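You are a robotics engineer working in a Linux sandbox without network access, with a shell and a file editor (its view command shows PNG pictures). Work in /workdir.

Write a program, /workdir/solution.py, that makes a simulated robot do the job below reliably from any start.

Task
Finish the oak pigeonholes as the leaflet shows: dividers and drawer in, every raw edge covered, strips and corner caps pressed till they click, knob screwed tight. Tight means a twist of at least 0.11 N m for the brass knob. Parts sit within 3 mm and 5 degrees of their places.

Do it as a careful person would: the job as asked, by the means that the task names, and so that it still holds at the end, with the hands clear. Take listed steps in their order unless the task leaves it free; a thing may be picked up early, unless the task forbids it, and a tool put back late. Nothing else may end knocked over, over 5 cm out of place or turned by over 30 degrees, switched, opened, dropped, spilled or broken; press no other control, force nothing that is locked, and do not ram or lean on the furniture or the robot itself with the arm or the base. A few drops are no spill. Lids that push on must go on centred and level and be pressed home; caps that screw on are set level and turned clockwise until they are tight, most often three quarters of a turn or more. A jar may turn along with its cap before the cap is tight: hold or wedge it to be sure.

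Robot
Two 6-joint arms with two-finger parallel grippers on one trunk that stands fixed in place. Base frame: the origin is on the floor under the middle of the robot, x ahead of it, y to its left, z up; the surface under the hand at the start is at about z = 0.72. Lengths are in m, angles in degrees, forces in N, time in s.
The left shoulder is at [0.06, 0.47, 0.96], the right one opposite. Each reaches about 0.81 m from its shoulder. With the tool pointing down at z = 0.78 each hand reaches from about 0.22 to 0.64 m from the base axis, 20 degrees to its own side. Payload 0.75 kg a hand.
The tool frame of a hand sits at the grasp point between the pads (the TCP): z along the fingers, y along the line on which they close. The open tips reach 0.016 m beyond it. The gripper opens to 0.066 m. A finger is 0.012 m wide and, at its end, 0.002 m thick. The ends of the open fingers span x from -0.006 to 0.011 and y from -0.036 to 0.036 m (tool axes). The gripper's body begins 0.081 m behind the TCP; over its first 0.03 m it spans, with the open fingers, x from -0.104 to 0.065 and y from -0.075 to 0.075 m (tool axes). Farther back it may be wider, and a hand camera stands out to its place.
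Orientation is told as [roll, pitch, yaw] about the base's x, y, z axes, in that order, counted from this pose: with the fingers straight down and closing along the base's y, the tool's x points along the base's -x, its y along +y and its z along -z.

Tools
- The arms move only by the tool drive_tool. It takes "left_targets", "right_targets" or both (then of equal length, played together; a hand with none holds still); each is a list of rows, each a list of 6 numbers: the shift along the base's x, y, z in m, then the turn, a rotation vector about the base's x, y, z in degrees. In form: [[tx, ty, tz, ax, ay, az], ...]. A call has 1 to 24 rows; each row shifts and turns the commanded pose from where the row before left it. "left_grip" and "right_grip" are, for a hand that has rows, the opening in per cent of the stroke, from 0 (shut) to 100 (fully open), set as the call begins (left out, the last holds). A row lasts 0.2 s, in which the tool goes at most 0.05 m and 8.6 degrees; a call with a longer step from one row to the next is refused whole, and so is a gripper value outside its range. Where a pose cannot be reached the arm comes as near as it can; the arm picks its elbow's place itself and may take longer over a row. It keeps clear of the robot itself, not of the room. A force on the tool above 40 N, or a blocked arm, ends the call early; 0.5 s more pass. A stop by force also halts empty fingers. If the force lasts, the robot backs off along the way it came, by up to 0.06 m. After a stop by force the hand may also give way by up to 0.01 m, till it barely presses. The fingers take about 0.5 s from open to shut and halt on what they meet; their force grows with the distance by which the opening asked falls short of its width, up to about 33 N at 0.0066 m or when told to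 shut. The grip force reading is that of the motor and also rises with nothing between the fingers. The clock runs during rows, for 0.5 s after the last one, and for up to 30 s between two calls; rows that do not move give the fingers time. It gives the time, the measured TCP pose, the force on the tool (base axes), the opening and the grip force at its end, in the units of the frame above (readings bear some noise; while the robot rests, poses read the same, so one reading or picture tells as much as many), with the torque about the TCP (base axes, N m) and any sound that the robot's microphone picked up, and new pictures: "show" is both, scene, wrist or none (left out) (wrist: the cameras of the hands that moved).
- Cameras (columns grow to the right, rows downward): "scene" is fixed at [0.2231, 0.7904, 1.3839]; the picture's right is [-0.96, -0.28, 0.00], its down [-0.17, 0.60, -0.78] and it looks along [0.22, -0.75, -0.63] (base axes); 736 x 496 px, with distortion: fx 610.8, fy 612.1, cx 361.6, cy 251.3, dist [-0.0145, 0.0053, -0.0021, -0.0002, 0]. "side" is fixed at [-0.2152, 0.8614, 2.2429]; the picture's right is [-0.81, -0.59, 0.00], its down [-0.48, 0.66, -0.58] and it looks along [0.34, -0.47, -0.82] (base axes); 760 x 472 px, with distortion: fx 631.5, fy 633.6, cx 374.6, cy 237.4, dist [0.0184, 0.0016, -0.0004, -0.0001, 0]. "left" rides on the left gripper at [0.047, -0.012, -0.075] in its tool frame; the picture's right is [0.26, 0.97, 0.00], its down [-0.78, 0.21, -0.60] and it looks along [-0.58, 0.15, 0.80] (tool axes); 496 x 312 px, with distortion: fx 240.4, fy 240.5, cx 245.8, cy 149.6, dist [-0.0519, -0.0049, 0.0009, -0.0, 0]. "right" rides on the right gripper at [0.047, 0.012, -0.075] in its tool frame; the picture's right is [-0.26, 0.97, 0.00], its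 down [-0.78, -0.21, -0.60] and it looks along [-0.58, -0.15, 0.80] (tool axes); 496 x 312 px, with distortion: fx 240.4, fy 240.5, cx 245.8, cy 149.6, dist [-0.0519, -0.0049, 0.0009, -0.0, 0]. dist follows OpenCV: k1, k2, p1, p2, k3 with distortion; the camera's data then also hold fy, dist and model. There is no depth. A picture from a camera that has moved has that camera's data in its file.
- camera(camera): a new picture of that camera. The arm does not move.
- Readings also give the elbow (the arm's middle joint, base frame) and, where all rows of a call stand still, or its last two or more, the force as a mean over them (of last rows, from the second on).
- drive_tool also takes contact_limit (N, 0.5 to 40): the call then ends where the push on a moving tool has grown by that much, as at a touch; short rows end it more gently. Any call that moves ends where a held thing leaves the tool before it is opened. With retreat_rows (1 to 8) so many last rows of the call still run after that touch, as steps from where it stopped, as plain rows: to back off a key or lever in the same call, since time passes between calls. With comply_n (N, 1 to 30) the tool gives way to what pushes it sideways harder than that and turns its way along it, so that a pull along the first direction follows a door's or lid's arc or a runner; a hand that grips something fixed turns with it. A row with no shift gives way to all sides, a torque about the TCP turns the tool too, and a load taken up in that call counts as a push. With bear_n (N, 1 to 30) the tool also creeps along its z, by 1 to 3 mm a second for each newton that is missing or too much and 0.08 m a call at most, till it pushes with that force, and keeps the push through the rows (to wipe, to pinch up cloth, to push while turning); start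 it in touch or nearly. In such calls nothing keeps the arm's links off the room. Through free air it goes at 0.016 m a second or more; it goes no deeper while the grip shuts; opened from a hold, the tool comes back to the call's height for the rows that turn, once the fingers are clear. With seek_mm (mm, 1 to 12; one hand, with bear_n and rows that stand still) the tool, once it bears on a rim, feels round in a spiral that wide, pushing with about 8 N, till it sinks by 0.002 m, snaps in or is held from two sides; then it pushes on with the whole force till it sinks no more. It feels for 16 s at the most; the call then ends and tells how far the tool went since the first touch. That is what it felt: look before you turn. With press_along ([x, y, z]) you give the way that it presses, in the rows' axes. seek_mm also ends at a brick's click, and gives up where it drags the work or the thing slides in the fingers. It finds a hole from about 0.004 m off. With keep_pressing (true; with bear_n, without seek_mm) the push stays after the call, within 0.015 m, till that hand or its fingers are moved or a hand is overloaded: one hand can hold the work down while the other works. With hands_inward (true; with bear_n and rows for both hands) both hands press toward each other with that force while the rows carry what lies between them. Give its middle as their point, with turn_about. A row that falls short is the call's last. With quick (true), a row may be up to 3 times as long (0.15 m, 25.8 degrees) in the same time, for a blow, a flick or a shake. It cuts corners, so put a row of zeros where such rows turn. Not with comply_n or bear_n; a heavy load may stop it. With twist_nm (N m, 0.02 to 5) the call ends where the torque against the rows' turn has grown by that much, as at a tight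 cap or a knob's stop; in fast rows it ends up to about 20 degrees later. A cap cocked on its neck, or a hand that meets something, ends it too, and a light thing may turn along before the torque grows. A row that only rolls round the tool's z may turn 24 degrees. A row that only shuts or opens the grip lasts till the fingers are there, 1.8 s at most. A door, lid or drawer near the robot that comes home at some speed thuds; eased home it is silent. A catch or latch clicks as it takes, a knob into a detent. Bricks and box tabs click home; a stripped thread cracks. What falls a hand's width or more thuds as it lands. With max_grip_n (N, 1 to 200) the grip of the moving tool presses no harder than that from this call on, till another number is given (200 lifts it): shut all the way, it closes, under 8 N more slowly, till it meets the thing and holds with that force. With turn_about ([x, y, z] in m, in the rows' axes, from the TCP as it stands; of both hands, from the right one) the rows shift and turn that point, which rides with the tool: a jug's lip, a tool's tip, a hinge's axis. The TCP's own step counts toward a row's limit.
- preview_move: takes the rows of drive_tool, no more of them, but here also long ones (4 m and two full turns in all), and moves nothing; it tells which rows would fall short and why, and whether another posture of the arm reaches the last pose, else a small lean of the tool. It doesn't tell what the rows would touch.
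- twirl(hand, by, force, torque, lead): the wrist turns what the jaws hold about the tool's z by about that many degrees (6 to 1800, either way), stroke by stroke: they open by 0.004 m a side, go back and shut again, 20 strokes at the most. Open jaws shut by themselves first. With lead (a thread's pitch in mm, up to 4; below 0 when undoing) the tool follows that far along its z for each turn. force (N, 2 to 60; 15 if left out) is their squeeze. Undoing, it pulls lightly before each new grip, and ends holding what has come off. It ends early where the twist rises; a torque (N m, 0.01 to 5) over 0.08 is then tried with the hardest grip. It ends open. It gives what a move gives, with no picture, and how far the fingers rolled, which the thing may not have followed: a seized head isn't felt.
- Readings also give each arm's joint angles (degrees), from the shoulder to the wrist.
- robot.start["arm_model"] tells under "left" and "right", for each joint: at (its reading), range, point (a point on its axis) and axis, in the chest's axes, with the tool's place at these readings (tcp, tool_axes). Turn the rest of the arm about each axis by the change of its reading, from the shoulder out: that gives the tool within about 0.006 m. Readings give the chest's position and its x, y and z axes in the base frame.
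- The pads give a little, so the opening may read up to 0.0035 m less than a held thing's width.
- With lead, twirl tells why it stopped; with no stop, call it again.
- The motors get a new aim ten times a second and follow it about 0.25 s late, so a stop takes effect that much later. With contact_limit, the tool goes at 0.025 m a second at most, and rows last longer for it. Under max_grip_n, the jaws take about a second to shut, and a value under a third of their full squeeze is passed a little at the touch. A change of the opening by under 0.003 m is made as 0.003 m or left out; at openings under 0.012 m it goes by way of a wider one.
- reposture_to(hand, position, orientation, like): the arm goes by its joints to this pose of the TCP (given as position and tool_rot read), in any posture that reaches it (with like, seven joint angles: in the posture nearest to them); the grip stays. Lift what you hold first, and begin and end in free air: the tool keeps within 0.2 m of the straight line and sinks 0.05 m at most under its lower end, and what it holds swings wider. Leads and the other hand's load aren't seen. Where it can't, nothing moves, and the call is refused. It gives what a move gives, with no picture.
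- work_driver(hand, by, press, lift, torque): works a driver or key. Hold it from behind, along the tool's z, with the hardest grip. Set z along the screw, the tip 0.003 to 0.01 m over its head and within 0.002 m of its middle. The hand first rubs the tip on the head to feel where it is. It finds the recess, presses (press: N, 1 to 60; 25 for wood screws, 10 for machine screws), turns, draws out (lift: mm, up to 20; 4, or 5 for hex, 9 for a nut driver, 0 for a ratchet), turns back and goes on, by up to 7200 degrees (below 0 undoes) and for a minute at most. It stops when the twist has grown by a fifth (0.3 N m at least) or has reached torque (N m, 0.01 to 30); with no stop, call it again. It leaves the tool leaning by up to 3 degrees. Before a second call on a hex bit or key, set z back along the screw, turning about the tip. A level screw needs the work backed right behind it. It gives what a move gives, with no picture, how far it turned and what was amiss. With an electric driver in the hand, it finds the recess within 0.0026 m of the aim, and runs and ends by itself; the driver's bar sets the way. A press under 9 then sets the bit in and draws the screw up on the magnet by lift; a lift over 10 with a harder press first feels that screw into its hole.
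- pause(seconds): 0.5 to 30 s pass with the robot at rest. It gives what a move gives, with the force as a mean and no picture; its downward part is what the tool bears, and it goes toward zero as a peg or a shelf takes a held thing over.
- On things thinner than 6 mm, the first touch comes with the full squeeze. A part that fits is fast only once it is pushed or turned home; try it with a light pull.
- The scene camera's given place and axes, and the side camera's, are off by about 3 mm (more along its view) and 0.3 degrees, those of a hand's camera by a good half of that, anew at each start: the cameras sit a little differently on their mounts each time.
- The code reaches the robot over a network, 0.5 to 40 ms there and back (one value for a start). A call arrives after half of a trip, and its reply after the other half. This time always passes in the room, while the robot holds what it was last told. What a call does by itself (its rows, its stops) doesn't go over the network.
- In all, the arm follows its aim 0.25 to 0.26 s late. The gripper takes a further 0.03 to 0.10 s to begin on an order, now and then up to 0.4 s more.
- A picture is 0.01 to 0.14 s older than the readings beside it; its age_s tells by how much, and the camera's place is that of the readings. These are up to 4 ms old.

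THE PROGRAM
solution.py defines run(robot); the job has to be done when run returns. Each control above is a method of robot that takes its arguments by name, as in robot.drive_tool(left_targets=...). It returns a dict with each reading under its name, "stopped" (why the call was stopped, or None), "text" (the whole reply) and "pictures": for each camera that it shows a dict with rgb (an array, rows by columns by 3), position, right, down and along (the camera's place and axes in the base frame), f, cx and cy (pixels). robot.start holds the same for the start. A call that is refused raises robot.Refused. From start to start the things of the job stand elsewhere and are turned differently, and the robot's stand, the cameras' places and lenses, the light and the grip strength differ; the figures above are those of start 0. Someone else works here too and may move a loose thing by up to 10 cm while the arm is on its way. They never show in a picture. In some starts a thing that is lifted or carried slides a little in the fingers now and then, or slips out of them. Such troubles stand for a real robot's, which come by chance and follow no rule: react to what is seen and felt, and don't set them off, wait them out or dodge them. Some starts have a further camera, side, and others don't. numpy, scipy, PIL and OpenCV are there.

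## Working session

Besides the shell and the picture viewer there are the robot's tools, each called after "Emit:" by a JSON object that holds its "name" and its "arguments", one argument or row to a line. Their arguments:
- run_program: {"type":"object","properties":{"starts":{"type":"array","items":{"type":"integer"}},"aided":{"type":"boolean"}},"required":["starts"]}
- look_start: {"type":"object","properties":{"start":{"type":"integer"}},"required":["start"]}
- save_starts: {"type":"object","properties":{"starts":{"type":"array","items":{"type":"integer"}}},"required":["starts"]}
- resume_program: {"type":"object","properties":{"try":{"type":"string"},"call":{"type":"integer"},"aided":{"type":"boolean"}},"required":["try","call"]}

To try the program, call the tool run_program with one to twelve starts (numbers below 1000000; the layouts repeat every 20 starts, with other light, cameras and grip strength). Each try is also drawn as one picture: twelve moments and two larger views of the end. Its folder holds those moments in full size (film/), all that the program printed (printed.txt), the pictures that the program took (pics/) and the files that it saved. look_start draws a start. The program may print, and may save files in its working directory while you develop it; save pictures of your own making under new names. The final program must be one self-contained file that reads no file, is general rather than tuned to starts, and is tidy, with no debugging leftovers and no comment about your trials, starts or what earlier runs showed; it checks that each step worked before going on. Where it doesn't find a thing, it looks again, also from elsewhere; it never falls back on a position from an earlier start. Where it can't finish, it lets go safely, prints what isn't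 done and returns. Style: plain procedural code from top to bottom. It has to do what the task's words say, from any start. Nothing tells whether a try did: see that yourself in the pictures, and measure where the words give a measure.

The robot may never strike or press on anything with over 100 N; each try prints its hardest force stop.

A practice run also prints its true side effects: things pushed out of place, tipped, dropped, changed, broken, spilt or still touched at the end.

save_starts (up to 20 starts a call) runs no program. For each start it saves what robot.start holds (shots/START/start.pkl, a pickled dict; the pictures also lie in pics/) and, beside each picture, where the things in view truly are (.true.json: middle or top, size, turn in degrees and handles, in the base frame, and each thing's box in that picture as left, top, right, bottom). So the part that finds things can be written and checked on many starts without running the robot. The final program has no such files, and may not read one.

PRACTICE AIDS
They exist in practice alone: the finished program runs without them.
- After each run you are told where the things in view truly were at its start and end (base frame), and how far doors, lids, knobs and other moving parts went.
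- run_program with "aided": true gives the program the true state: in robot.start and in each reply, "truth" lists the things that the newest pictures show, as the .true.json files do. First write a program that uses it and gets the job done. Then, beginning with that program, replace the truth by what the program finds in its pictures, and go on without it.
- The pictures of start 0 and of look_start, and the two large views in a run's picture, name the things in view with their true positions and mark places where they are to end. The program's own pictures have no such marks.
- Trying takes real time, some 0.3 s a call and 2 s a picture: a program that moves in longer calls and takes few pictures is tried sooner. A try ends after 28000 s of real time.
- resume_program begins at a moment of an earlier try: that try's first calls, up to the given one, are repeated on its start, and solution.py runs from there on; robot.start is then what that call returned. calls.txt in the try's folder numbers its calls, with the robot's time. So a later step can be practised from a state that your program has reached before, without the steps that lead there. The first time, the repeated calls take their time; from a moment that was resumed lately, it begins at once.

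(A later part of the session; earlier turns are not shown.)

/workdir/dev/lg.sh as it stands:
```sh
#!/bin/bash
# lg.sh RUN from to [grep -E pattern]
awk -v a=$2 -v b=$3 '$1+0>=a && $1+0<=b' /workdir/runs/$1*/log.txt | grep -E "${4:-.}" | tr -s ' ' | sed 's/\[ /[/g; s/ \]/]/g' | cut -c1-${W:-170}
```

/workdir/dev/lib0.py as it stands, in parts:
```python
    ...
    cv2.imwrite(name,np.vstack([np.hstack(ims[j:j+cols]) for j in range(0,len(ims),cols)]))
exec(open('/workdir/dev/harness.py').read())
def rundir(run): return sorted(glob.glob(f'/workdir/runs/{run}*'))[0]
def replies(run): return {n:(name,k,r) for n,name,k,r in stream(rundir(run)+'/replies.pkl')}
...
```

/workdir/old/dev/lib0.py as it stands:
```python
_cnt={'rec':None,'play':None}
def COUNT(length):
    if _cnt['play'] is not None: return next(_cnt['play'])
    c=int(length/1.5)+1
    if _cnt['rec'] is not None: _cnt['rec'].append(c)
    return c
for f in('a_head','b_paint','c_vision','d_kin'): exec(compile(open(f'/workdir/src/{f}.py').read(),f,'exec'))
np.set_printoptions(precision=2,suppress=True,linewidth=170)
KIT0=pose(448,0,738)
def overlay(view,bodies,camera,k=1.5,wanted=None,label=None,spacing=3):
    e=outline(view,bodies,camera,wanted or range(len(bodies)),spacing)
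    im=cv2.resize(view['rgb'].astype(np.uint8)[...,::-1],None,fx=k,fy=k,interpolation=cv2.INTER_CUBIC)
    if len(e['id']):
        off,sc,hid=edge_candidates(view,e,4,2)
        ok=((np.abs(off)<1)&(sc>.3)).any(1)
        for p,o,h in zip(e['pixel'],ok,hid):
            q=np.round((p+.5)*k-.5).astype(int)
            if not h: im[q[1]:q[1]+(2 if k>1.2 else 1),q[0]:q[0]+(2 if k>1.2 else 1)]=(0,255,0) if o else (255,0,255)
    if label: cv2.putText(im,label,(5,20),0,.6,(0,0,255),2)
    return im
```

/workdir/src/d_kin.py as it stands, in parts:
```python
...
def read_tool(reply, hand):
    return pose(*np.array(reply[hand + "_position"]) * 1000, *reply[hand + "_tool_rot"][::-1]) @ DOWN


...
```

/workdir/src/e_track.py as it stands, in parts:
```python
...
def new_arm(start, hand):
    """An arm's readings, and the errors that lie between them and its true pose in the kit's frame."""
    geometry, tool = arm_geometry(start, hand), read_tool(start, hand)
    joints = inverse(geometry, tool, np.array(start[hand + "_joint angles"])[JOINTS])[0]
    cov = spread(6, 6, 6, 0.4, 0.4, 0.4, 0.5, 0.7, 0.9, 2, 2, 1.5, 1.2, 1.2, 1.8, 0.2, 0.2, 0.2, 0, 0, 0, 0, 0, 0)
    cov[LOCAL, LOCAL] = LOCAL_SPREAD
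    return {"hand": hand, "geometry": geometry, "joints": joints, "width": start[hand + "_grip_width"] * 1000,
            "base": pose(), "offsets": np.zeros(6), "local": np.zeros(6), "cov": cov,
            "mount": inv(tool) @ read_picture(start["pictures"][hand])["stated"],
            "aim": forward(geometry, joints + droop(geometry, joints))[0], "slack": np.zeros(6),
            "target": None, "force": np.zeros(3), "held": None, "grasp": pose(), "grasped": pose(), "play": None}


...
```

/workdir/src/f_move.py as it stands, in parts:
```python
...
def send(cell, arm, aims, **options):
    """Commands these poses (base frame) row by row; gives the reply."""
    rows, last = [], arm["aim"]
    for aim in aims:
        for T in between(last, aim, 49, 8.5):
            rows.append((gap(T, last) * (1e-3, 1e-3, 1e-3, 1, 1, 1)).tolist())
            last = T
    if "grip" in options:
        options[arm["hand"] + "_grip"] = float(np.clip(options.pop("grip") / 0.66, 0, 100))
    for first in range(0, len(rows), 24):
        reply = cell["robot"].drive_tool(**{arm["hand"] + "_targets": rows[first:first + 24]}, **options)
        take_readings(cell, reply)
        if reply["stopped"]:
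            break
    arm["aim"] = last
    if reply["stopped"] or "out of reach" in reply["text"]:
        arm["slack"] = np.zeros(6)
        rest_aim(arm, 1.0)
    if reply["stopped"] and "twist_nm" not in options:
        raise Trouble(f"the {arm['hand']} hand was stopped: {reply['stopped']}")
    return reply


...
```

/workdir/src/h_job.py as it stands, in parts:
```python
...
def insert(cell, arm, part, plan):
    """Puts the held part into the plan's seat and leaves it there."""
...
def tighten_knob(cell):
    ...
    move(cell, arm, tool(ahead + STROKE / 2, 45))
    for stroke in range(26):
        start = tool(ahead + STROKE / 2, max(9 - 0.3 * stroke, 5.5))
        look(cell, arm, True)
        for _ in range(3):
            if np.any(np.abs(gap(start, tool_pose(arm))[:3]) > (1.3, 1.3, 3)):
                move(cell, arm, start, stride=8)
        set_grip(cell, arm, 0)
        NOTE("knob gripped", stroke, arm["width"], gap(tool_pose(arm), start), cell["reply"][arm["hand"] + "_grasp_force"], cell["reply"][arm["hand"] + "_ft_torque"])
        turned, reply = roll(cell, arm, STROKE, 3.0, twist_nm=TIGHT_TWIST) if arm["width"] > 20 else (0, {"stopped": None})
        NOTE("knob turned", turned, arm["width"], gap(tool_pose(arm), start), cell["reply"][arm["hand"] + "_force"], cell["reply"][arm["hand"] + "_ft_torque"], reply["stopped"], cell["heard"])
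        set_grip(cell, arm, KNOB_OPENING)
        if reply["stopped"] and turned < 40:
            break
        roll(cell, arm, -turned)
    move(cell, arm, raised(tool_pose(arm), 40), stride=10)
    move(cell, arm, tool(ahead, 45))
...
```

Emit:
{"name": "run_program", "arguments": {
  "starts": [26,27,28,29,30,31,32,33]
}}

```text
start 26: the program ran to its end; ended at 1418 s after 772 calls; force stops 0; side effects: none; picture: runs/021_start26/film.png
truly, at the start (base frame, m): upright divider middle [0.503, 0.375, 0.768], turned -90.0 degrees; upright divider middle [0.503, 0.325, 0.768], turned -90.0 degrees; short divider middle [0.558, 0.275, 0.768], turned 0.0 degrees; short divider middle [0.448, 0.275, 0.768], turned 0.0 degrees; short divider middle [0.558, 0.225, 0.768], turned 0.0 degrees; little drawer middle [0.443, 0.21, 0.784], turned 0.0 degrees; corner cap middle [0.338, 0.375, 0.739], turned -90.0 degrees; corner cap middle [0.338, 0.333, 0.739], turned -90.0 degrees; corner cap middle [0.338, 0.291, 0.739], turned -90.0 degrees; corner cap middle [0.338, 0.249, 0.739], turned -90.0 degrees; long edge strip middle [0.448, -0.22, 0.747], turned 0.0 degrees; medium edge strip middle [0.398, -0.298, 0.747], turned -90.0 degrees; medium edge strip middle [0.398, -0.376, 0.747], turned -90.0 degrees; long edge strip middle [0.448, -0.259, 0.747], turned 0.0 degrees; medium edge strip middle [0.398, -0.337, 0.747], turned -90.0 degrees; medium edge strip middle [0.398, -0.415, 0.747], turned -90.0 degrees
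truly, at the end (base frame, m): upright divider middle [0.452, 0.032, 0.786], turned -90.0 degrees; upright divider middle [0.452, -0.064, 0.786], turned 90.0 degrees; short divider middle [0.421, -0.016, 0.786], turned -90.0 degrees; short divider middle [0.484, 0.08, 0.786], turned 90.0 degrees; short divider middle [0.484, -0.111, 0.786], turned -90.0 degrees; little drawer middle [0.387, -0.015, 0.79], turned -88.0 degrees; corner cap middle [0.554, -0.158, 0.829], turned 91.0 degrees; corner cap middle [0.35, -0.158, 0.829], turned -180.0 degrees; corner cap middle [0.554, 0.127, 0.829], turned -90.0 degrees; corner cap middle [0.35, 0.127, 0.829], turned -180.0 degrees; long edge strip middle [0.35, -0.016, 0.829], turned 90.0 degrees; medium edge strip middle [0.452, 0.127, 0.829], turned -90.0 degrees; medium edge strip middle [0.452, -0.064, 0.829], turned -90.0 degrees; long edge strip middle [0.554, -0.016, 0.829], turned 90.0 degrees; medium edge strip middle [0.452, 0.032, 0.829], turned -90.0 degrees; medium edge strip middle [0.452, -0.158, 0.829], turned -90.0 degrees

start 27: the program ran to its end; ended at 662 s after 386 calls; force stops 0; side effects: none; picture: runs/021_start27/film.png
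truly, at the start (base frame, m): upright divider middle [0.503, 0.375, 0.768], turned -90.0 degrees; upright divider middle [0.503, 0.325, 0.768], turned -90.0 degrees; short divider middle [0.558, 0.275, 0.768], turned 0.0 degrees; short divider middle [0.448, 0.275, 0.768], turned 0.0 degrees; short divider middle [0.558, 0.225, 0.768], turned 0.0 degrees; little drawer middle [0.443, 0.21, 0.784], turned 0.0 degrees; corner cap middle [0.338, 0.375, 0.739], turned -90.0 degrees; corner cap middle [0.338, 0.333, 0.739], turned -90.0 degrees; corner cap middle [0.338, 0.291, 0.739], turned -90.0 degrees; corner cap middle [0.338, 0.249, 0.739], turned -90.0 degrees; long edge strip middle [0.448, -0.22, 0.747], turned 0.0 degrees; medium edge strip middle [0.398, -0.298, 0.747], turned -90.0 degrees; medium edge strip middle [0.398, -0.376, 0.747], turned -90.0 degrees; long edge strip middle [0.448, -0.259, 0.747], turned 0.0 degrees; medium edge strip middle [0.398, -0.337, 0.747], turned -90.0 degrees; medium edge strip middle [0.398, -0.415, 0.747], turned -90.0 degrees
truly, at the end (base frame, m): upright divider middle [0.452, 0.032, 0.786], turned -90.0 degrees; upright divider middle [0.452, -0.064, 0.786], turned 90.0 degrees; short divider middle [0.42, -0.016, 0.786], turned -90.0 degrees; short divider middle [0.484, 0.08, 0.786], turned 90.0 degrees; short divider middle [0.484, -0.111, 0.786], turned -90.0 degrees; little drawer middle [0.443, 0.21, 0.784], turned 0.0 degrees; corner cap middle [0.554, -0.158, 0.829], turned 90.0 degrees; corner cap middle [0.35, -0.158, 0.829], turned -90.0 degrees; corner cap middle [0.554, 0.127, 0.829], turned -90.0 degrees; corner cap middle [0.35, 0.127, 0.829], turned 180.0 degrees; long edge strip middle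 [0.35, -0.016, 0.829], turned 90.0 degrees; medium edge strip middle [0.444, 0.037, 0.838], turned -105.0 degrees; medium edge strip middle [0.398, -0.376, 0.747], turned -90.0 degrees; long edge strip middle [0.554, -0.016, 0.829], turned 90.0 degrees; medium edge strip middle [0.398, -0.337, 0.747], turned -90.0 degrees; medium edge strip middle [0.398, -0.415, 0.747], turned -90.0 degrees
rm, aims + aims[-1:], **options)
  File "solution.py", line 851, in send
    raise Trouble(f"the {arm['hand']} hand was stopped: {reply['stopped']}")
<run_path>.Trouble: the left hand was stopped: stopped in row 5 (left hand): the held thing left the tool; the commanded pose is now the measured one

start 28: the program ran to its end; ended at 366 s after 215 calls; force stops 0; side effects: none; picture: runs/021_start28/film.png
truly, at the start (base frame, m): upright divider middle [0.503, 0.375, 0.768], turned -90.0 degrees; upright divider middle [0.503, 0.325, 0.768], turned -90.0 degrees; short divider middle [0.558, 0.275, 0.768], turned 0.0 degrees; short divider middle [0.448, 0.275, 0.768], turned 0.0 degrees; short divider middle [0.558, 0.225, 0.768], turned 0.0 degrees; little drawer middle [0.443, 0.21, 0.784], turned 0.0 degrees; corner cap middle [0.338, 0.375, 0.739], turned -90.0 degrees; corner cap middle [0.338, 0.333, 0.739], turned -90.0 degrees; corner cap middle [0.338, 0.291, 0.739], turned -90.0 degrees; corner cap middle [0.338, 0.249, 0.739], turned -90.0 degrees; long edge strip middle [0.448, -0.22, 0.747], turned 0.0 degrees; medium edge strip middle [0.398, -0.298, 0.747], turned -90.0 degrees; medium edge strip middle [0.398, -0.376, 0.747], turned -90.0 degrees; long edge strip middle [0.448, -0.259, 0.747], turned 0.0 degrees; medium edge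 strip middle [0.398, -0.337, 0.747], turned -90.0 degrees; medium edge strip middle [0.398, -0.415, 0.747], turned -90.0 degrees
truly, at the end (base frame, m): upright divider middle [0.452, 0.033, 0.786], turned -90.0 degrees; upright divider middle [0.452, -0.063, 0.786], turned 90.0 degrees; short divider middle [0.421, -0.015, 0.786], turned -90.0 degrees; short divider middle [0.485, 0.08, 0.786], turned -90.0 degrees; short divider middle [0.484, -0.109, 0.786], turned -90.0 degrees; little drawer middle [0.409, 0.177, 0.784], turned -1.0 degrees; corner cap middle [0.35, 0.128, 0.83], turned -180.0 degrees; corner cap middle [0.338, 0.333, 0.739], turned -90.0 degrees; corner cap middle [0.338, 0.291, 0.739], turned -90.0 degrees; corner cap middle [0.338, 0.249, 0.739], turned -90.0 degrees; long edge strip middle [0.448, -0.22, 0.747], turned 0.0 degrees; medium edge strip middle [0.398, -0.298, 0.747], turned -90.0 degrees; medium edge strip middle [0.398, -0.376, 0.747], turned -90.0 degrees; long edge strip middle [0.448, -0.259, 0.747], turned 0.0 degrees; medium edge strip middle [0.398, -0.337, 0.747], turned -90.0 degrees; medium edge strip middle [0.398, -0.415, 0.747], turned -90.0 degrees
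ell,name)
    ~~~~~~~~^^^^^^^^^^^
  File "solution.py", line 1332, in fit_part
    plan = plan_carry(cell, part)
  File "solution.py", line 1034, in plan_carry
    raise Trouble(f"no hand can take the {part['name']} to its place")
<run_path>.Trouble: no hand can take the near right cap to its place

start 29: the program ran to its end; ended at 191 s after 107 calls; force stops 0; side effects: ph upright1 is still touched; picture: runs/021_start29/film.png
truly, at the start (base frame, m): upright divider middle [0.503, 0.375, 0.768], turned -90.0 degrees; upright divider middle [0.503, 0.325, 0.768], turned -90.0 degrees; short divider middle [0.558, 0.275, 0.768], turned 0.0 degrees; short divider middle [0.448, 0.275, 0.768], turned 0.0 degrees; short divider middle [0.558, 0.225, 0.768], turned 0.0 degrees; little drawer middle [0.443, 0.21, 0.784], turned 0.0 degrees; corner cap middle [0.338, 0.375, 0.739], turned -90.0 degrees; corner cap middle [0.338, 0.333, 0.739], turned -90.0 degrees; corner cap middle [0.338, 0.291, 0.739], turned -90.0 degrees; corner cap middle [0.338, 0.249, 0.739], turned -90.0 degrees; long edge strip middle [0.448, -0.22, 0.747], turned 0.0 degrees; medium edge strip middle [0.398, -0.298, 0.747], turned -90.0 degrees; medium edge strip middle [0.398, -0.376, 0.747], turned -90.0 degrees; long edge strip middle [0.448, -0.259, 0.747], turned 0.0 degrees; medium edge strip middle [0.398, -0.337, 0.747], turned -90.0 degrees; medium edge strip middle [0.398, -0.415, 0.747], turned -90.0 degrees
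truly, at the end (base frame, m): upright divider middle [0.452, 0.032, 0.786], turned -90.0 degrees; upright divider middle [0.453, -0.063, 0.854], turned 89.0 degrees; short divider middle [0.558, 0.275, 0.768], turned 0.0 degrees; short divider middle [0.448, 0.275, 0.768], turned 0.0 degrees; short divider middle [0.558, 0.225, 0.768], turned 0.0 degrees; little drawer middle [0.451, 0.181, 0.784], turned 1.0 degrees; corner cap middle [0.338, 0.375, 0.739], turned -90.0 degrees; corner cap middle [0.338, 0.333, 0.739], turned -90.0 degrees; corner cap middle [0.338, 0.291, 0.739], turned -90.0 degrees; corner cap middle [0.338, 0.249, 0.739], turned -90.0 degrees; long edge strip middle [0.448, -0.22, 0.747], turned 0.0 degrees; medium edge strip middle [0.398, -0.298, 0.747], turned -90.0 degrees; medium edge strip middle [0.398, -0.376, 0.747], turned -90.0 degrees; long edge strip middle [0.448, -0.259, 0.747], turned 0.0 degrees; medium edge strip middle [0.398, -0.337, 0.747], turned -90.0 degrees; medium edge strip middle [0.398, -0.415, 0.747], turned -90.0 degrees
it_part
    (stand_down if plan["place"] is STAND else insert)(cell, arm, part, plan)
    ~~~~~~~~~~~~~~~~~~~~~~~~~~~~~~~~~~~~~~~~~~~~~~~~~~^^^^^^^^^^^^^^^^^^^^^^^
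  File "solution.py", line 1320, in insert
    raise Trouble(f"the {part['name']} sticks")
<run_path>.Trouble: the right upright sticks

start 30: the program ran to its end; ended at 1034 s after 634 calls; force stops 0; side effects: none; picture: runs/021_start30/film.png
truly, at the start (base frame, m): upright divider middle [0.503, 0.375, 0.768], turned -90.0 degrees; upright divider middle [0.503, 0.325, 0.768], turned -90.0 degrees; short divider middle [0.558, 0.275, 0.768], turned 0.0 degrees; short divider middle [0.448, 0.275, 0.768], turned 0.0 degrees; short divider middle [0.558, 0.225, 0.768], turned 0.0 degrees; little drawer middle [0.443, 0.21, 0.784], turned 0.0 degrees; corner cap middle [0.338, 0.375, 0.739], turned -90.0 degrees; corner cap middle [0.338, 0.333, 0.739], turned -90.0 degrees; corner cap middle [0.338, 0.291, 0.739], turned -90.0 degrees; corner cap middle [0.338, 0.249, 0.739], turned -90.0 degrees; long edge strip middle [0.448, -0.22, 0.747], turned 0.0 degrees; medium edge strip middle [0.398, -0.298, 0.747], turned -90.0 degrees; medium edge strip middle [0.398, -0.376, 0.747], turned -90.0 degrees; long edge strip middle [0.448, -0.259, 0.747], turned 0.0 degrees; medium edge strip middle [0.398, -0.337, 0.747], turned -90.0 degrees; medium edge strip middle [0.398, -0.415, 0.747], turned -90.0 degrees
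truly, at the end (base frame, m): upright divider middle [0.451, 0.032, 0.786], turned -90.0 degrees; upright divider middle [0.452, -0.063, 0.786], turned 90.0 degrees; short divider middle [0.42, -0.016, 0.786], turned -90.0 degrees; short divider middle [0.484, 0.079, 0.786], turned -90.0 degrees; short divider middle [0.484, -0.111, 0.786], turned -90.0 degrees; little drawer middle [0.443, 0.21, 0.784], turned 0.0 degrees; corner cap middle [0.554, -0.159, 0.829], turned 180.0 degrees; corner cap middle [0.35, -0.158, 0.829], turned 90.0 degrees; corner cap middle [0.554, 0.126, 0.829], turned -90.0 degrees; corner cap middle [0.35, 0.127, 0.829], turned -180.0 degrees; long edge strip middle [0.35, -0.016, 0.829], turned 90.0 degrees; medium edge strip middle [0.452, 0.127, 0.829], turned -90.0 degrees; medium edge strip middle [0.439, -0.088, 0.805], turned -119.0 degrees; long edge strip middle [0.554, -0.016, 0.829], turned 90.0 degrees; medium edge strip middle [0.451, 0.032, 0.829], turned -90.0 degrees; medium edge strip middle [0.398, -0.415, 0.747], turned -90.0 degrees
Traceback (most recent call last):
  File "solution.py", line 1492, in JOB
    fit_part(cell,part); CHECK(cell,name)
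    ~~~~~~~~^^^^^^^^^^^
  File "solution.py", line 1348, in fit_part
    raise Trouble(f"the {name} doesn't get home")
<run_path>.Trouble: the right upright strip doesn't get home

start 31: the program ran to its end; ended at 760 s after 443 calls; force stops 0; side effects: none; picture: runs/021_start31/film.png
truly, at the start (base frame, m): upright divider middle [0.503, 0.375, 0.768], turned -90.0 degrees; upright divider middle [0.503, 0.325, 0.768], turned -90.0 degrees; short divider middle [0.558, 0.275, 0.768], turned 0.0 degrees; short divider middle [0.448, 0.275, 0.768], turned 0.0 degrees; short divider middle [0.558, 0.225, 0.768], turned 0.0 degrees; little drawer middle [0.443, 0.21, 0.784], turned 0.0 degrees; corner cap middle [0.338, 0.375, 0.739], turned -90.0 degrees; corner cap middle [0.338, 0.333, 0.739], turned -90.0 degrees; corner cap middle [0.338, 0.291, 0.739], turned -90.0 degrees; corner cap middle [0.338, 0.249, 0.739], turned -90.0 degrees; long edge strip middle [0.448, -0.22, 0.747], turned 0.0 degrees; medium edge strip middle [0.398, -0.298, 0.747], turned -90.0 degrees; medium edge strip middle [0.398, -0.376, 0.747], turned -90.0 degrees; long edge strip middle [0.448, -0.259, 0.747], turned 0.0 degrees; medium edge strip middle [0.398, -0.337, 0.747], turned -90.0 degrees; medium edge strip middle [0.398, -0.415, 0.747], turned -90.0 degrees
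truly, at the end (base frame, m): upright divider middle [0.452, 0.033, 0.786], turned -90.0 degrees; upright divider middle [0.452, -0.062, 0.786], turned 90.0 degrees; short divider middle [0.419, -0.015, 0.786], turned -90.0 degrees; short divider middle [0.484, 0.08, 0.786], turned 90.0 degrees; short divider middle [0.484, -0.11, 0.786], turned -90.0 degrees; little drawer middle [0.443, 0.21, 0.784], turned 0.0 degrees; corner cap middle [0.554, -0.157, 0.829], turned 90.0 degrees; corner cap middle [0.35, -0.157, 0.829], turned 180.0 degrees; corner cap middle [0.554, 0.128, 0.829], turned -90.0 degrees; corner cap middle [0.35, 0.128, 0.829], turned -180.0 degrees; long edge strip middle [0.35, -0.015, 0.829], turned 90.0 degrees; medium edge strip middle [0.452, 0.128, 0.829], turned -90.0 degrees; medium edge strip middle [0.398, -0.376, 0.747], turned -90.0 degrees; long edge strip middle [0.554, -0.015, 0.829], turned 90.0 degrees; medium edge strip middle [0.394, -0.313, 0.745], turned 91.0 degrees; medium edge strip middle [0.398, -0.415, 0.747], turned -90.0 degrees
, aims + aims[-1:], **options)
  File "solution.py", line 851, in send
    raise Trouble(f"the {arm['hand']} hand was stopped: {reply['stopped']}")
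<run_path>.Trouble: the right hand was stopped: stopped in row 5 (right hand): the held thing left the tool; the commanded pose is now the measured one

start 32: the program ran to its end; ended at 392 s after 229 calls; force stops 0; side effects: none; picture: runs/021_start32/film.png
truly, at the start (base frame, m): upright divider middle [0.503, 0.375, 0.768], turned -90.0 degrees; upright divider middle [0.503, 0.325, 0.768], turned -90.0 degrees; short divider middle [0.558, 0.275, 0.768], turned 0.0 degrees; short divider middle [0.448, 0.275, 0.768], turned 0.0 degrees; short divider middle [0.558, 0.225, 0.768], turned 0.0 degrees; little drawer middle [0.443, 0.21, 0.784], turned 0.0 degrees; corner cap middle [0.338, 0.375, 0.739], turned -90.0 degrees; corner cap middle [0.338, 0.333, 0.739], turned -90.0 degrees; corner cap middle [0.338, 0.291, 0.739], turned -90.0 degrees; corner cap middle [0.338, 0.249, 0.739], turned -90.0 degrees; long edge strip middle [0.448, -0.22, 0.747], turned 0.0 degrees; medium edge strip middle [0.398, -0.298, 0.747], turned -90.0 degrees; medium edge strip middle [0.398, -0.376, 0.747], turned -90.0 degrees; long edge strip middle [0.448, -0.259, 0.747], turned 0.0 degrees; medium edge strip middle [0.398, -0.337, 0.747], turned -90.0 degrees; medium edge strip middle [0.398, -0.415, 0.747], turned -90.0 degrees
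truly, at the end (base frame, m): upright divider middle [0.452, 0.033, 0.786], turned -90.0 degrees; upright divider middle [0.452, -0.063, 0.786], turned 90.0 degrees; short divider middle [0.42, -0.014, 0.786], turned -90.0 degrees; short divider middle [0.484, 0.08, 0.786], turned -90.0 degrees; short divider middle [0.484, -0.11, 0.786], turned -90.0 degrees; little drawer middle [0.443, 0.21, 0.784], turned 0.0 degrees; corner cap middle [0.35, 0.128, 0.83], turned 179.0 degrees; corner cap middle [0.338, 0.333, 0.739], turned -90.0 degrees; corner cap middle [0.338, 0.291, 0.739], turned -90.0 degrees; corner cap middle [0.338, 0.249, 0.739], turned -90.0 degrees; long edge strip middle [0.448, -0.22, 0.747], turned 0.0 degrees; medium edge strip middle [0.398, -0.298, 0.747], turned -90.0 degrees; medium edge strip middle [0.398, -0.376, 0.747], turned -90.0 degrees; long edge strip middle [0.448, -0.259, 0.747], turned 0.0 degrees; medium edge strip middle [0.398, -0.337, 0.747], turned -90.0 degrees; medium edge strip middle [0.398, -0.415, 0.747], turned -90.0 degrees
ell,name)
    ~~~~~~~~^^^^^^^^^^^
  File "solution.py", line 1332, in fit_part
    plan = plan_carry(cell, part)
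  File "solution.py", line 1034, in plan_carry
    raise Trouble(f"no hand can take the {part['name']} to its place")
<run_path>.Trouble: no hand can take the near right cap to its place

start 33: the program ran to its end; ended at 1486 s after 835 calls; force stops 0; side effects: none; picture: runs/021_start33/film.png
truly, at the start (base frame, m): upright divider middle [0.503, 0.375, 0.768], turned -90.0 degrees; upright divider middle [0.503, 0.325, 0.768], turned -90.0 degrees; short divider middle [0.558, 0.275, 0.768], turned 0.0 degrees; short divider middle [0.448, 0.275, 0.768], turned 0.0 degrees; short divider middle [0.558, 0.225, 0.768], turned 0.0 degrees; little drawer middle [0.443, 0.21, 0.784], turned 0.0 degrees; corner cap middle [0.338, 0.375, 0.739], turned -90.0 degrees; corner cap middle [0.338, 0.333, 0.739], turned -90.0 degrees; corner cap middle [0.338, 0.291, 0.739], turned -90.0 degrees; corner cap middle [0.338, 0.249, 0.739], turned -90.0 degrees; long edge strip middle [0.448, -0.22, 0.747], turned 0.0 degrees; medium edge strip middle [0.398, -0.298, 0.747], turned -90.0 degrees; medium edge strip middle [0.398, -0.376, 0.747], turned -90.0 degrees; long edge strip middle [0.448, -0.259, 0.747], turned 0.0 degrees; medium edge strip middle [0.398, -0.337, 0.747], turned -90.0 degrees; medium edge strip middle [0.398, -0.415, 0.747], turned -90.0 degrees
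truly, at the end (base frame, m): upright divider middle [0.453, 0.032, 0.786], turned -90.0 degrees; upright divider middle [0.453, -0.064, 0.786], turned 90.0 degrees; short divider middle [0.421, -0.015, 0.786], turned -90.0 degrees; short divider middle [0.484, 0.079, 0.786], turned 90.0 degrees; short divider middle [0.484, -0.112, 0.786], turned -90.0 degrees; little drawer middle [0.387, -0.016, 0.79], turned -88.0 degrees; corner cap middle [0.554, -0.159, 0.829], turned 89.0 degrees; corner cap middle [0.35, -0.159, 0.829], turned 180.0 degrees; corner cap middle [0.554, 0.126, 0.829], turned -89.0 degrees; corner cap middle [0.35, 0.127, 0.829], turned 180.0 degrees; long edge strip middle [0.35, -0.016, 0.829], turned 90.0 degrees; medium edge strip middle [0.452, 0.126, 0.829], turned -90.0 degrees; medium edge strip middle [0.453, -0.064, 0.829], turned -90.0 degrees; long edge strip middle [0.554, -0.016, 0.829], turned 90.0 degrees; medium edge strip middle [0.453, 0.032, 0.829], turned -90.0 degrees; medium edge strip middle [0.452, -0.159, 0.829], turned -90.0 degrees
```

```bash
cd /workdir; for s in 26 33; do echo == $s; grep -h -E "CHECK" runs/021_start$s/log.txt | awk '{printf "%s:%s %s %s | ", $1,$4,$5,$6}'; echo; W=190 dev/lg.sh 021_start$s 600 900 'knob (gr|tu)|see knob'; done
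```

```text
== 26
10:start clock 18.6 | 38:left upright clock | 54:staged right upright | 89:right upright clock | 119:middle divider clock | 136:staged right divider | 166:right divider clock | 195:left divider clock | 214:staged far right | 237:far right cap | 257:staged near right | 281:near right cap | 303:far left cap | 325:near left cap | 354:far strip clock | 382:near strip clock | 403:staged left wall | 431:left wall strip | 458:left upright strip | 493:right upright strip | 520:right wall strip | 541:staged left divider | 570:left divider strip | 599:middle divider strip | 627:right divider strip | 660:drawer clock 1137.4 | 679:knob clock 1171.3 | 772:tight clock 1418.2 | 
662 see knob [0.21 0.13 0.01 -0. -0. 0.02] 20 20
664 see knob [-0.03 0.2 0.04 0.01 0.01 0.01] 37 41
686 knob gripped 0 23.6 [-0.36 0.22 1.04 0.06 -0.27 0.19] 32.9 [0.01, -0.06, 0.0]
687 knob turned 175.58 23.6 [0.69 0.17 0.43 0.36 0.33 -175.61] [-0.2, 0.5, 4.1] [0.04, 0.05, 0.09] None 
692 knob gripped 1 21.7 [-0.63 -0.16 -1.68 0.19 0.27 -0.2] 32.8 [-0.06, 0.07, -0.06]
693 knob turned 175.3 21.7 [1.44 0.11 -2.14 -0.75 0.04 -175.67] [-3.4, -5.7, -0.5] [0.11, -0.23, 0.08] None 
699 knob gripped 2 21.7 [-0.92 -1.08 -2.64 -0.14 0.25 -0.06] 32.8 [0.0, -0.13, 0.02]
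700 knob turned 175.73 21.4 [-0.18 0.28 -3.57 -0.36 -0.22 -175.91] [-1.2, -2.5, 0.0] [0.19, -0.17, 0.1] None 
706 knob gripped 3 23.6 [-0.24 -0.16 -0.19 0.13 -0.13 0.25] 33.2 [-0.05, -0.02, -0.07]
707 knob turned 175.52 23.6 [0.12 -2.06 1.72 0.07 0.05 -175.32] [-2.4, -3.3, 0.2] [0.09, 0.01, 0.07] None 
712 knob gripped 4 23.6 [1.63 -0.03 -0.86 0.08 -0.12 -0.34] 32.7 [-0.19, 0.16, -0.05]
713 knob turned 175.5 22.3 [-1.1 0.86 -1.68 -0.45 -0.69 -175.53] [-4.5, -8.1, -0.4] [0.15, -0.05, 0.03] None 
718 knob gripped 5 23.6 [0.1 0.78 0.06 -0.05 0.07 0.07] 32.5 [-0.05, -0.01, -0.05]
719 knob turned 175.31 23.6 [0.01 -1.9 3.68 -0.05 -0.42 -175.33] [-2.7, -3.6, -2.6] [0.16, -0.06, 0.1] None 
724 knob gripped 6 23.2 [0.6 -0.21 1.4 0.21 -0.25 -0.23] 33.0 [-0.04, -0.01, -0.05]
725 knob turned 175.31 23.2 [-0.01 0.69 0.88 0.38 -0.35 -175.33] [0.2, -1.2, 7.1] [-0.16, -0.04, 0.09] None 
730 knob gripped 7 21.7 [-1.49 0.19 -2.2 -0.13 0.44 0.01] 33.0 [-0.24, 0.15, -0.05]
731 knob turned 175.3 21.7 [1.74 0.72 -3.09 -0.91 -0.35 -175.26] [-1.7, -2.6, -0.4] [0.09, -0.14, 0.07] None 
736 knob gripped 8 23.6 [0.33 -0.67 0.46 -0.13 -0.04 0.14] 33.5 [0.06, 0.0, -0.02]
737 knob turned 175.14 23.6 [-1.43 0.3 1.14 -0.4 0.05 -175.04] [-0.6, -2.5, 0.4] [0.04, -0.13, 0.11] None 
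742 knob gripped 9 23.6 [0.09 0.46 -0.33 -0.07 -0.24 0.16] 33.4 [-0.02, -0.05, -0.05]
743 knob turned 175.36 23.6 [-0.36 -0.02 -0.59 0.14 -0.52 -175.05] [-1.9, -2.6, 1.0] [0.11, -0.04, 0.08] None 
748 knob gripped 10 23.2 [-0.55 0.59 1.96 0.15 0.27 0.35] 32.7 [-0.07, -0.01, -0.08]
749 knob turned 175.32 23.2 [1.49 -0.81 3.09 -0.43 0.46 -174.91] [0.6, 0.3, -0.2] [0.02, -0.08, 0.07] None 
755 knob gripped 11 23.6 [0.02 -0.58 -0.88 -0.43 0.11 0.07] 33.0 [0.1, 0.0, 0.07]
756 knob turned 175.73 23.6 [-1.35 1.78 -1.25 -0.36 -0.7 -175.66] [-5.1, -6.8, -0.5] [0.18, -0.09, 0.08] None 
761 knob gripped 12 23.6 [-1.05 0.74 0.31 -0.24 -0. 0.11] 32.5 [-0.02, -0.01, -0.1]
762 knob turned 61.86 23.6 [0.27 1.11 0.48 0.16 -0.23 -61.84] [-0.2, 0.5, 0.0] [-0.02, 0.05, -0.09] stopped in row 10 (right hand): the torque grew by the amount asked; the commanded pose is
766 knob gripped 13 23.6 [-0.3 -0.86 -1.17 -0.25 -0.49 -0.05] 32.6 [0.05, 0.0, -0.08]
767 knob turned 6.45 23.6 [0.78 -0.46 -1.26 -0.19 -0.78 -6.45] [-0.3, 0.1, 0.7] [0.03, -0.1, -0.22] stopped in row 4 (right hand): the torque grew by the amount asked; the commanded pose is 
771 see knob [0.03 0.31 1.65 0.02 -0.02 0.] 33 41
== 33
10:start clock 18.2 | 38:left upright clock | 55:staged right upright | 84:right upright clock | 113:middle divider clock | 129:staged right divider | 159:right divider clock | 189:left divider clock | 208:staged far right | 231:far right cap | 252:staged near right | 278:near right cap | 300:far left cap | 321:near left cap | 351:far strip clock | 380:near strip clock | 402:staged left wall | 430:left wall strip | 458:left upright strip | 502:right upright strip | 528:right wall strip | 550:staged left divider | 580:left divider strip | 637:middle divider strip | 678:right divider strip | 710:drawer clock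 1192.7 | 741:knob clock 1243.8 | 835:tight clock 1486.0 | 
712 see knob [0.05 0. 0.01 -0. 0. 0.01] 20 20
714 see knob [0.13 0.15 0.05 0. 0.01 -0.] 35 40
748 knob gripped 0 23.5 [0.92 -0.02 0.41 0.38 0.33 0.17] 32.7 [-0.14, -0.02, -0.04]
749 knob turned 175.55 23.5 [1.64 0.03 0.14 -0.75 0.13 -175.32] [-1.2, -1.1, 2.9] [0.17, -0.18, 0.11] None 
755 knob gripped 1 22.0 [1.37 -1.66 -1.3 -0.07 0.17 0.09] 32.9 [0.04, -0.01, -0.01]
756 knob turned 175.29 22.0 [0.55 2.21 -1.56 -1.03 -0.36 -174.99] [0.9, 2.0, 2.1] [0.1, -0.1, 0.09] None 
761 knob gripped 2 23.5 [-0.9 0.76 1.27 0.38 -0.08 -0.01] 33.0 [-0.11, 0.04, -0.07]
762 knob turned 174.93 23.5 [-0.36 0.32 6.83 -0.1 0.16 -175.05] [1.5, 0.9, -2.3] [0.03, -0.11, 0.15] None 
767 knob gripped 3 22.0 [-0.1 -1.5 -1.86 -0.23 0.24 0.] 32.9 [0.13, -0.05, -0.06]
768 knob turned 174.99 22.0 [-0.99 0.66 -2.72 -1.23 -0.19 -175.1] [-2.5, -0.4, 3.3] [0.12, -0.12, 0.06] None 
773 knob gripped 4 23.5 [-0.24 1.18 1.03 0.07 -0.03 0.1] 32.7 [0.04, -0.08, -0.07]
774 knob turned 175.35 23.5 [0.18 0.81 4.83 -0.35 -0.01 -175.33] [-1.9, -3.8, -3.8] [0.04, -0.1, 0.12] None 
779 knob gripped 5 23.5 [0.01 -0.61 -0.86 -0.13 -0.01 0.12] 33.0 [0.06, -0.11, -0.06]
780 knob turned 175.1 23.5 [-1.69 0.99 -0.8 -1.05 -0.28 -174.82] [-4.8, -4.2, 1.5] [0.34, -0.14, 0.11] None 
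785 knob gripped 6 23.5 [0.22 0.62 1.4 0.07 -0.18 0.23] 33.0 [0.01, 0.06, -0.05]
786 knob turned 175.39 23.5 [1.05 1.71 5.07 0.26 -0.02 -175.06] [2.3, 0.6, -2.5] [-0.05, -0.01, 0.09] None 
791 knob gripped 7 21.5 [-0.22 -0.26 -3.82 0.06 0.2 -0.22] 32.7 [-0.23, 0.08, -0.07]
792 knob turned 175.11 21.5 [0.51 -0.04 -4.87 -1.63 -0.92 -175.41] [-3.3, -2.6, 0.5] [0.19, -0.09, 0.07] None 
797 knob gripped 8 23.5 [0.68 0.82 2.47 0.09 -0.16 -0.16] 32.8 [-0.04, 0.11, -0.07]
798 knob turned 175.26 23.5 [1.26 1.32 6.54 -0.23 -0.54 -175.45] [-3.0, -4.7, -3.2] [0.02, -0.04, 0.07] None 
803 knob gripped 9 23.5 [0.3 -1.06 -1.27 -0.1 0.21 0.2] 32.7 [-0.14, 0.02, -0.05]
804 knob turned 175.4 23.5 [0.13 0.77 -1.1 -1.22 -0.94 -175.28] [-1.3, -1.7, 2.0] [0.33, -0.16, 0.08] None 
811 knob gripped 10 22.0 [-0.38 -2.13 -2.84 -0.45 0.52 -0.12] 32.8 [-0.11, -0.02, -0.01]
812 knob turned 175.81 21.7 [-0.59 -0.95 -4.32 -1.79 -1.76 -175.86] [-4.3, -5.7, 0.2] [0.25, -0.06, 0.08] None 
818 knob gripped 11 23.2 [0.28 -0.9 -1.27 -0.29 0.04 -0.14] 33.0 [-0.22, 0.17, 0.06]
819 knob turned 175.1 23.5 [1.34 1.5 -1.75 -0.91 -1.07 -175.28] [-1.0, -3.3, 1.2] [0.13, -0.2, 0.09] None 
824 knob gripped 12 23.5 [0.68 0.44 -0.4 0.1 -0.21 -0.26] 33.2 [-0.07, 0.0, -0.03]
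825 knob turned 61.64 23.5 [0.12 -0.08 -0.24 -0. -0.29 -61.71] [-0.4, 0.0, 0.1] [0.13, 0.01, -0.08] stopped in row 10 (right hand): the torque grew by the amount asked; the commanded pose is
829 knob gripped 13 23.2 [0.3 -0.92 -0.84 -0.43 -0.51 0.04] 33.1 [0.12, -0.05, -0.07]
830 knob turned 6.34 23.5 [0.24 -0.39 -1.09 -0.2 -0.67 -6.24] [1.0, 0.7, 0.4] [0.04, 0.03, -0.14] stopped in row 4 (right hand): the torque grew by the amount asked; the commanded pose is no
834 see knob [-0.07 -0.25 1.88 -0.01 0.03 -0.] 31 41
```

View /workdir/runs/021_start26/film.png

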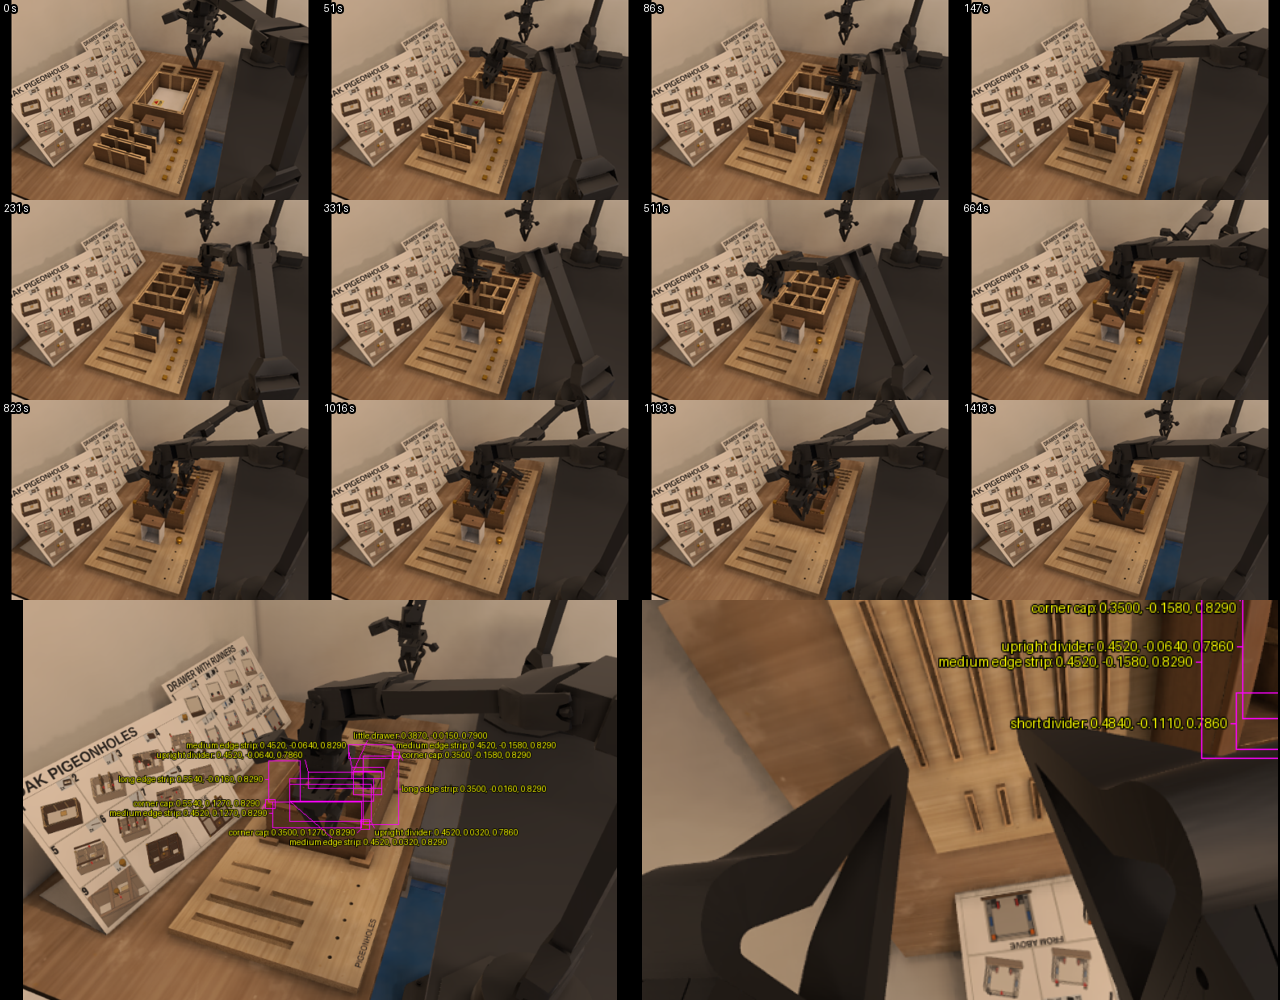

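```bash
cd /workdir; for s in 27 31; do echo == $s; n=$(grep CHECK runs/021_start$s/log.txt | tail -2 | head -1 | cut -d' ' -f1); W=150 dev/lg.sh 021_start$s $n 2000 'PLAN|see|grip|held|\*\*\*|guide|level|entered|move' | tail -22; done
```

```text
== 27
== 31awk: warning: escape sequence `\*' treated as plain `*'
awk: warning: escape sequence `\*' treated as plain `*'
```

```bash
cd /workdir; for s in 26 27 28 29 30 31 32 33; do echo == $s; grep -h -E "SLID" runs/021_start$s/log.txt | tr -s ' ' | sed 's/\[ /[/g; s/ \]/]/g' | cut -c1-130; done
```

```text
== 26
479 held [0.29 -0.49 -0.24 -0.45 -0.08 0.28] 57 64 | far [0.61 -0.05 -2.37 -0.03 -0.94 0.06] 68 68 SLID
581 held [-0.35 -0.12 -0.2 0. -0.05 0.4] 18 33 | far [-0.13 -0.54 -1.5 -0.07 -0.07 -0.81] 26 41 SLID
612 held [0.01 -0.61 -0.21 -0.14 -0.01 0.08] 29 47 | far [-1.09 -0.23 -2.17 0.05 0.57 0.19] 36 42 SLID
== 27
95 held [-0.6 -0.21 0.7 -0.54 -0.7 0.97] 69 135 | far [1.19 0.16 5.34 0.1 0.52 -0.03] 105 132 SLID
206 held [0.44 -0. 0.18 0.22 -0.05 -0.16] 10 10 | far [-0.34 -0. 1.44 0.17 0.37 -0.29] 20 20 SLID
== 28
== 29
== 30
== 31
209 held [0.81 0.02 0.29 0.03 -0.1 -0.02] 11 11 | far [-0.11 0.02 1.94 0.03 -0.12 -0.07] 20 21 SLID
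== 32
== 33
206 held [0.16 -0.05 0.08 0.04 -0.04 -0.08] 12 12 | far [-0.36 0.03 0.93 0.1 -0.1 -0.19] 18 18 SLID
227 held [-0.74 -0.14 -0.3 0.09 -0.2 -0.19] 13 20 | far [-0.53 -0.07 -1.1 0.11 -1.44 -0.32] 20 20 SLID
414 held [0.13 -0.14 0.13 -0.25 0.08 0.56] 30 46 | far [0.01 -0.09 0.75 -0.1 -0.11 0.61] 59 64 SLID
442 held [-0.17 -0.41 -0.2 0.32 -0.08 0.01] 29 49 | far [-1.25 0.01 -0.97 -0.11 0.32 0.46] 43 51 SLID
488 held [-0.19 -0.14 -0.07 -0.19 0.01 0.31] 27 32 | far [-0.21 0.11 -0.34 0.06 -0.89 0.25] 40 62 SLID
647 held [0.1 -0.64 -0.03 0.29 -0.02 -0.21] 23 45 | far [-1.16 -0.38 -1.7 0.33 -0.27 -0.37] 30 45 SLID
649 held [-0.03 0.06 0.11 0.56 -0.02 0.36] 25 41 | far [0.88 -0.32 2.01 0.18 -0.74 0.25] 37 45 SLID
721 held [-0.02 -0.02 0.06 0.14 -0.17 -0.02] 22 33 | far [0.33 -0.1 -1.94 0.28 0.7 -0.09] 31 34 SLID
```

```bash
cd /workdir; for s in 27 31; do echo == $s; grep -vE "^(Trace|  |<run)" runs/021_start$s/log.txt | grep -E 'PLAN|see|grip|held|guide|level|entered|move|stopped' | tail -17 | tr -s ' ' | sed 's/\[ /[/g; s/ \]/]/g' | cut -c1-150; done
```

```text
== 27
372 level left wall strip 5.63 of 5.4
373 held [-0.11 -0.3 -0.16 0.05 -0. 0.16] 26 26 | far [-0.49 -0.02 -1.11 0.06 -0.05 0.13] 24 25 
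373 entered left wall strip 6.13 of 5.4
375 move right [-1.08 -0.74 0.57 -0.08 0.14 0.14]
375 PLAN left wall strip ('left', 6.4, 0, 0, 0, 0, [554, 484]) True
376 move right [0.66 0.28 0.43 -0.03 -0.34 -0.08]
377 move left [-3.25 0.73 -2.85 0.57 0.04 0.04]
378 see left wall strip [0. 0.35 0.01 0.01 0. 0.17] 57 58
378 see drawer [0.37 0.47 0.01 0. -0.02 0.62] 89 91
379 move left [2.41 -0.95 2.54 -0.21 -0.16 0.16]
380 see left wall strip [-0. 0.13 0. 0. -0. 0.08] 57 57
380 see drawer [-0.13 0.07 0. -0.01 -0. 0.04] 75 75
381 move left [0.7 -0.51 0.99 -0.14 0.02 0.05]
383 move left [-0.2 -0.03 -0.48 0.19 -0. -0.18]
384 grip left wall strip 14.8 [-0.03 -0.55 -1.87 0.08 -0.09 -0.2]
385 move left [-0.23 0.65 -0.64 0.02 -0.22 -0.15]
386 *** drive_tool ['stopped in row 5 (left hand): the held thing left the tool; the commanded pose is now the measured one']
== 31
425 entered left wall strip 5.0 of 5.4
427 move left [-0.4 0.63 -1.64 -0.1 -0.02 -0.11]
428 move left [1.25 2.12 -2.14 0.07 0.11 0.46]
430 move left [0.64 -1.36 0.93 -0.25 -0.24 -0.06]
432 PLAN left upright strip ('right', 6.4, 0, 30, 0, 0, [215, 551]) True
433 move left [2.86 1.33 -2.82 -0.07 -0.01 -0.23]
434 move right [-1.38 1.82 0.67 0.05 -0.26 0.55]
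435 see left upright strip [0.04 0.33 0. 0. -0.03 0.29] 19 37
435 see drawer [0. 0. 0. 0. 0. 0.] 0 0
436 move right [0.56 -1.37 0.73 0.13 0.13 -0.3]
437 see left upright strip [0.01 -0.16 0.01 -0. -0.02 0.19] 27 52
437 see drawer [0. 0. 0. 0. 0. 0.] 0 0
438 move right [0.94 0.32 -0.74 -0.14 -0.19 -0.14]
440 move right [-0.07 -0.57 -2.26 -0.27 0.29 -0.06]
441 grip left upright strip 15.0 [0.14 1.39 -1.05 0.08 0.2 0.24]
442 move right [-0.33 -0.75 -0.21 -0.09 0.16 -0.01]
443 *** drive_tool ['stopped in row 5 (right hand): the held thing left the tool; the commanded pose is now the measured one']
```

```bash
cd /workdir; python3 - <<'EOF'
import glob,re
for d in sorted(glob.glob('runs/0[12]*')):
    try: L=open(d+'/log.txt').read().split('\n')
    except: continue
    part='';ev=[];n=0
    for l in L:
        if ' PLAN ' in l: part=l.split('PLAN ')[1].split('(')[0]
        if ' grip ' in l: n+=1; first=True
        if 'SLID' in l:
            v=[float(x) for x in re.findall(r'far \[(.*?)\]',l)[0].split()]
            if (v[0]**2+v[2]**2)**.5>2.6: ev.append((l.split()[0],n,part,v[0],v[2],v[4]))
        if 'left the tool' in l and '***' in l: ev.append((l.split()[0],n,part,'DROP'))
    if ev or n>4: print(d[5:],n,ev)
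EOF
```

```text
017_start6 9 [('105', 4, 'middle divider ', 1.41, 5.67, -0.44)]
018_start10 15 [('318', 11, 'near right cap ', -0.42, 4.69, -1.06), ('325', 11, 'near right cap ', -1.11, 3.67, -2.06), ('365', 13, 'far left cap ', -1.88, 3.72, -2.09), ('395', 14, 'near left cap ', -1.9, 3.73, -1.78)]
018_start11 14 [('71', 3, 'right upright ', 1.31, 5.53, -0.43), ('193', 7, 'left divider ', 0.68, 2.76, 2.79), ('339', 13, 'near left cap ', -1.94, 2.94, 1.38)]
018_start12 10 [('247', 9, 'far right cap ', -1.11, 2.82, -0.24)]
018_start13 12 [('72', 3, 'right upright ', 1.6, 4.7, 0.18), ('287', 11, 'near right cap ', -1.38, 3.43, -0.97)]
019_start14 6 []
019_start15 10 [('358', 10, 'knob ', 'DROP'), ('371', 10, 'knob ', 'DROP')]
019_start16 9 []
019_start17 6 []
019_start18 9 []
019_start19 11 []
020_start20 7 []
020_start21 6 []
020_start23 8 []
020_start24 6 []
020_start25 6 []
021_start26 26 []
021_start27 16 [('95', 4, 'middle divider ', 1.19, 5.34, 0.52), ('386', 16, 'left wall strip ', 'DROP')]
021_start28 8 []
021_start30 26 []
021_start31 18 [('443', 18, 'left upright strip ', 'DROP')]
021_start32 9 []
021_start33 26 []
```

```bash
cd /workdir; ls runs/021_start31 runs/021_start31/film; tail -3 runs/021_start31/calls.txt | cut -c1-600; python3 - <<'EOF'
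import sys; sys.path.insert(0,'/workdir/dev')
from lib0 import *
for run,n in (('021_start31',443),('021_start27',386)):
    R=replies(run)
    for k in (n-2,n-1,n):
        name,kw,r=R[k]; h='right' if 'right_targets' in kw else 'left'
        print(k,r['clock'],r[h+'_position'],r[h+'_grip_width'],r[h+'_grasp_force'],r.get('heard'),len(kw[h+'_targets']))
    print(np.array(kw[h+'_targets'])[:7]*(1000,1000,1000,1,1,1))
EOF
```

```text
runs/021_start31:
calls.txt
film
film.png
log.txt
pics
printed.txt
replies.pkl
solution.py
states.pkl

runs/021_start31/film:
00_0s.png
01_35s.png
02_57s.png
03_97s.png
04_141s.png
05_178s.png
06_253s.png
07_320s.png
08_443s.png
09_614s.png
10_681s.png
11_760s.png
441 756.8 s drive_tool
442 758.4 s drive_tool
443 759.9 s drive_tool
441 756.8 [0.3339, -0.3505, 0.7653] 0.015 32.5 None 1
442 758.4 [0.3328, -0.3509, 0.7845] 0.015 32.7 None 5
443 759.9 [0.3327, -0.3516, 0.8287] 0.0 25.7 None 22
[[ 5.    2.19 11.77  0.11 -0.54 -0.15]
 [-0.68  0.2   9.14  0.08  0.19  0.04]
 [-1.31  1.4   8.98  0.44  0.28  0.24]
 [ 0.8  -1.31  9.76 -0.35 -0.19 -0.22]
 [-0.73  0.31  9.14  0.1   0.2   0.07]
 [-1.82  1.37  8.77  0.39  0.45  0.3 ]
 [ 0.49 -0.1  14.32 -0.04 -0.1  -0.04]]
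384 658.0 [0.3908, 0.0345, 0.8463] 0.0148 33.1 None 1
385 659.5 [0.3904, 0.0352, 0.8656] 0.0148 33.1 None 5
386 661.5 [0.3941, 0.095, 0.8955] 0.0 23.0 None 8
[[-1.26  1.5  30.47 -0.02 -0.07 -0.35]
 [ 3.77 19.84 -5.57 -3.1  -0.2   0.74]
 [-1.17 18.39 -2.54 -3.19 -1.02  0.56]
 [ 0.95 16.15 -1.66 -3.41 -0.71  0.02]
 [-0.1  17.92 -2.   -3.14 -1.15  0.5 ]
 [ 1.24 34.34 -3.2  -6.54 -1.97  0.38]
 [ 0.    0.    0.    0.    0.    0.  ]]
```

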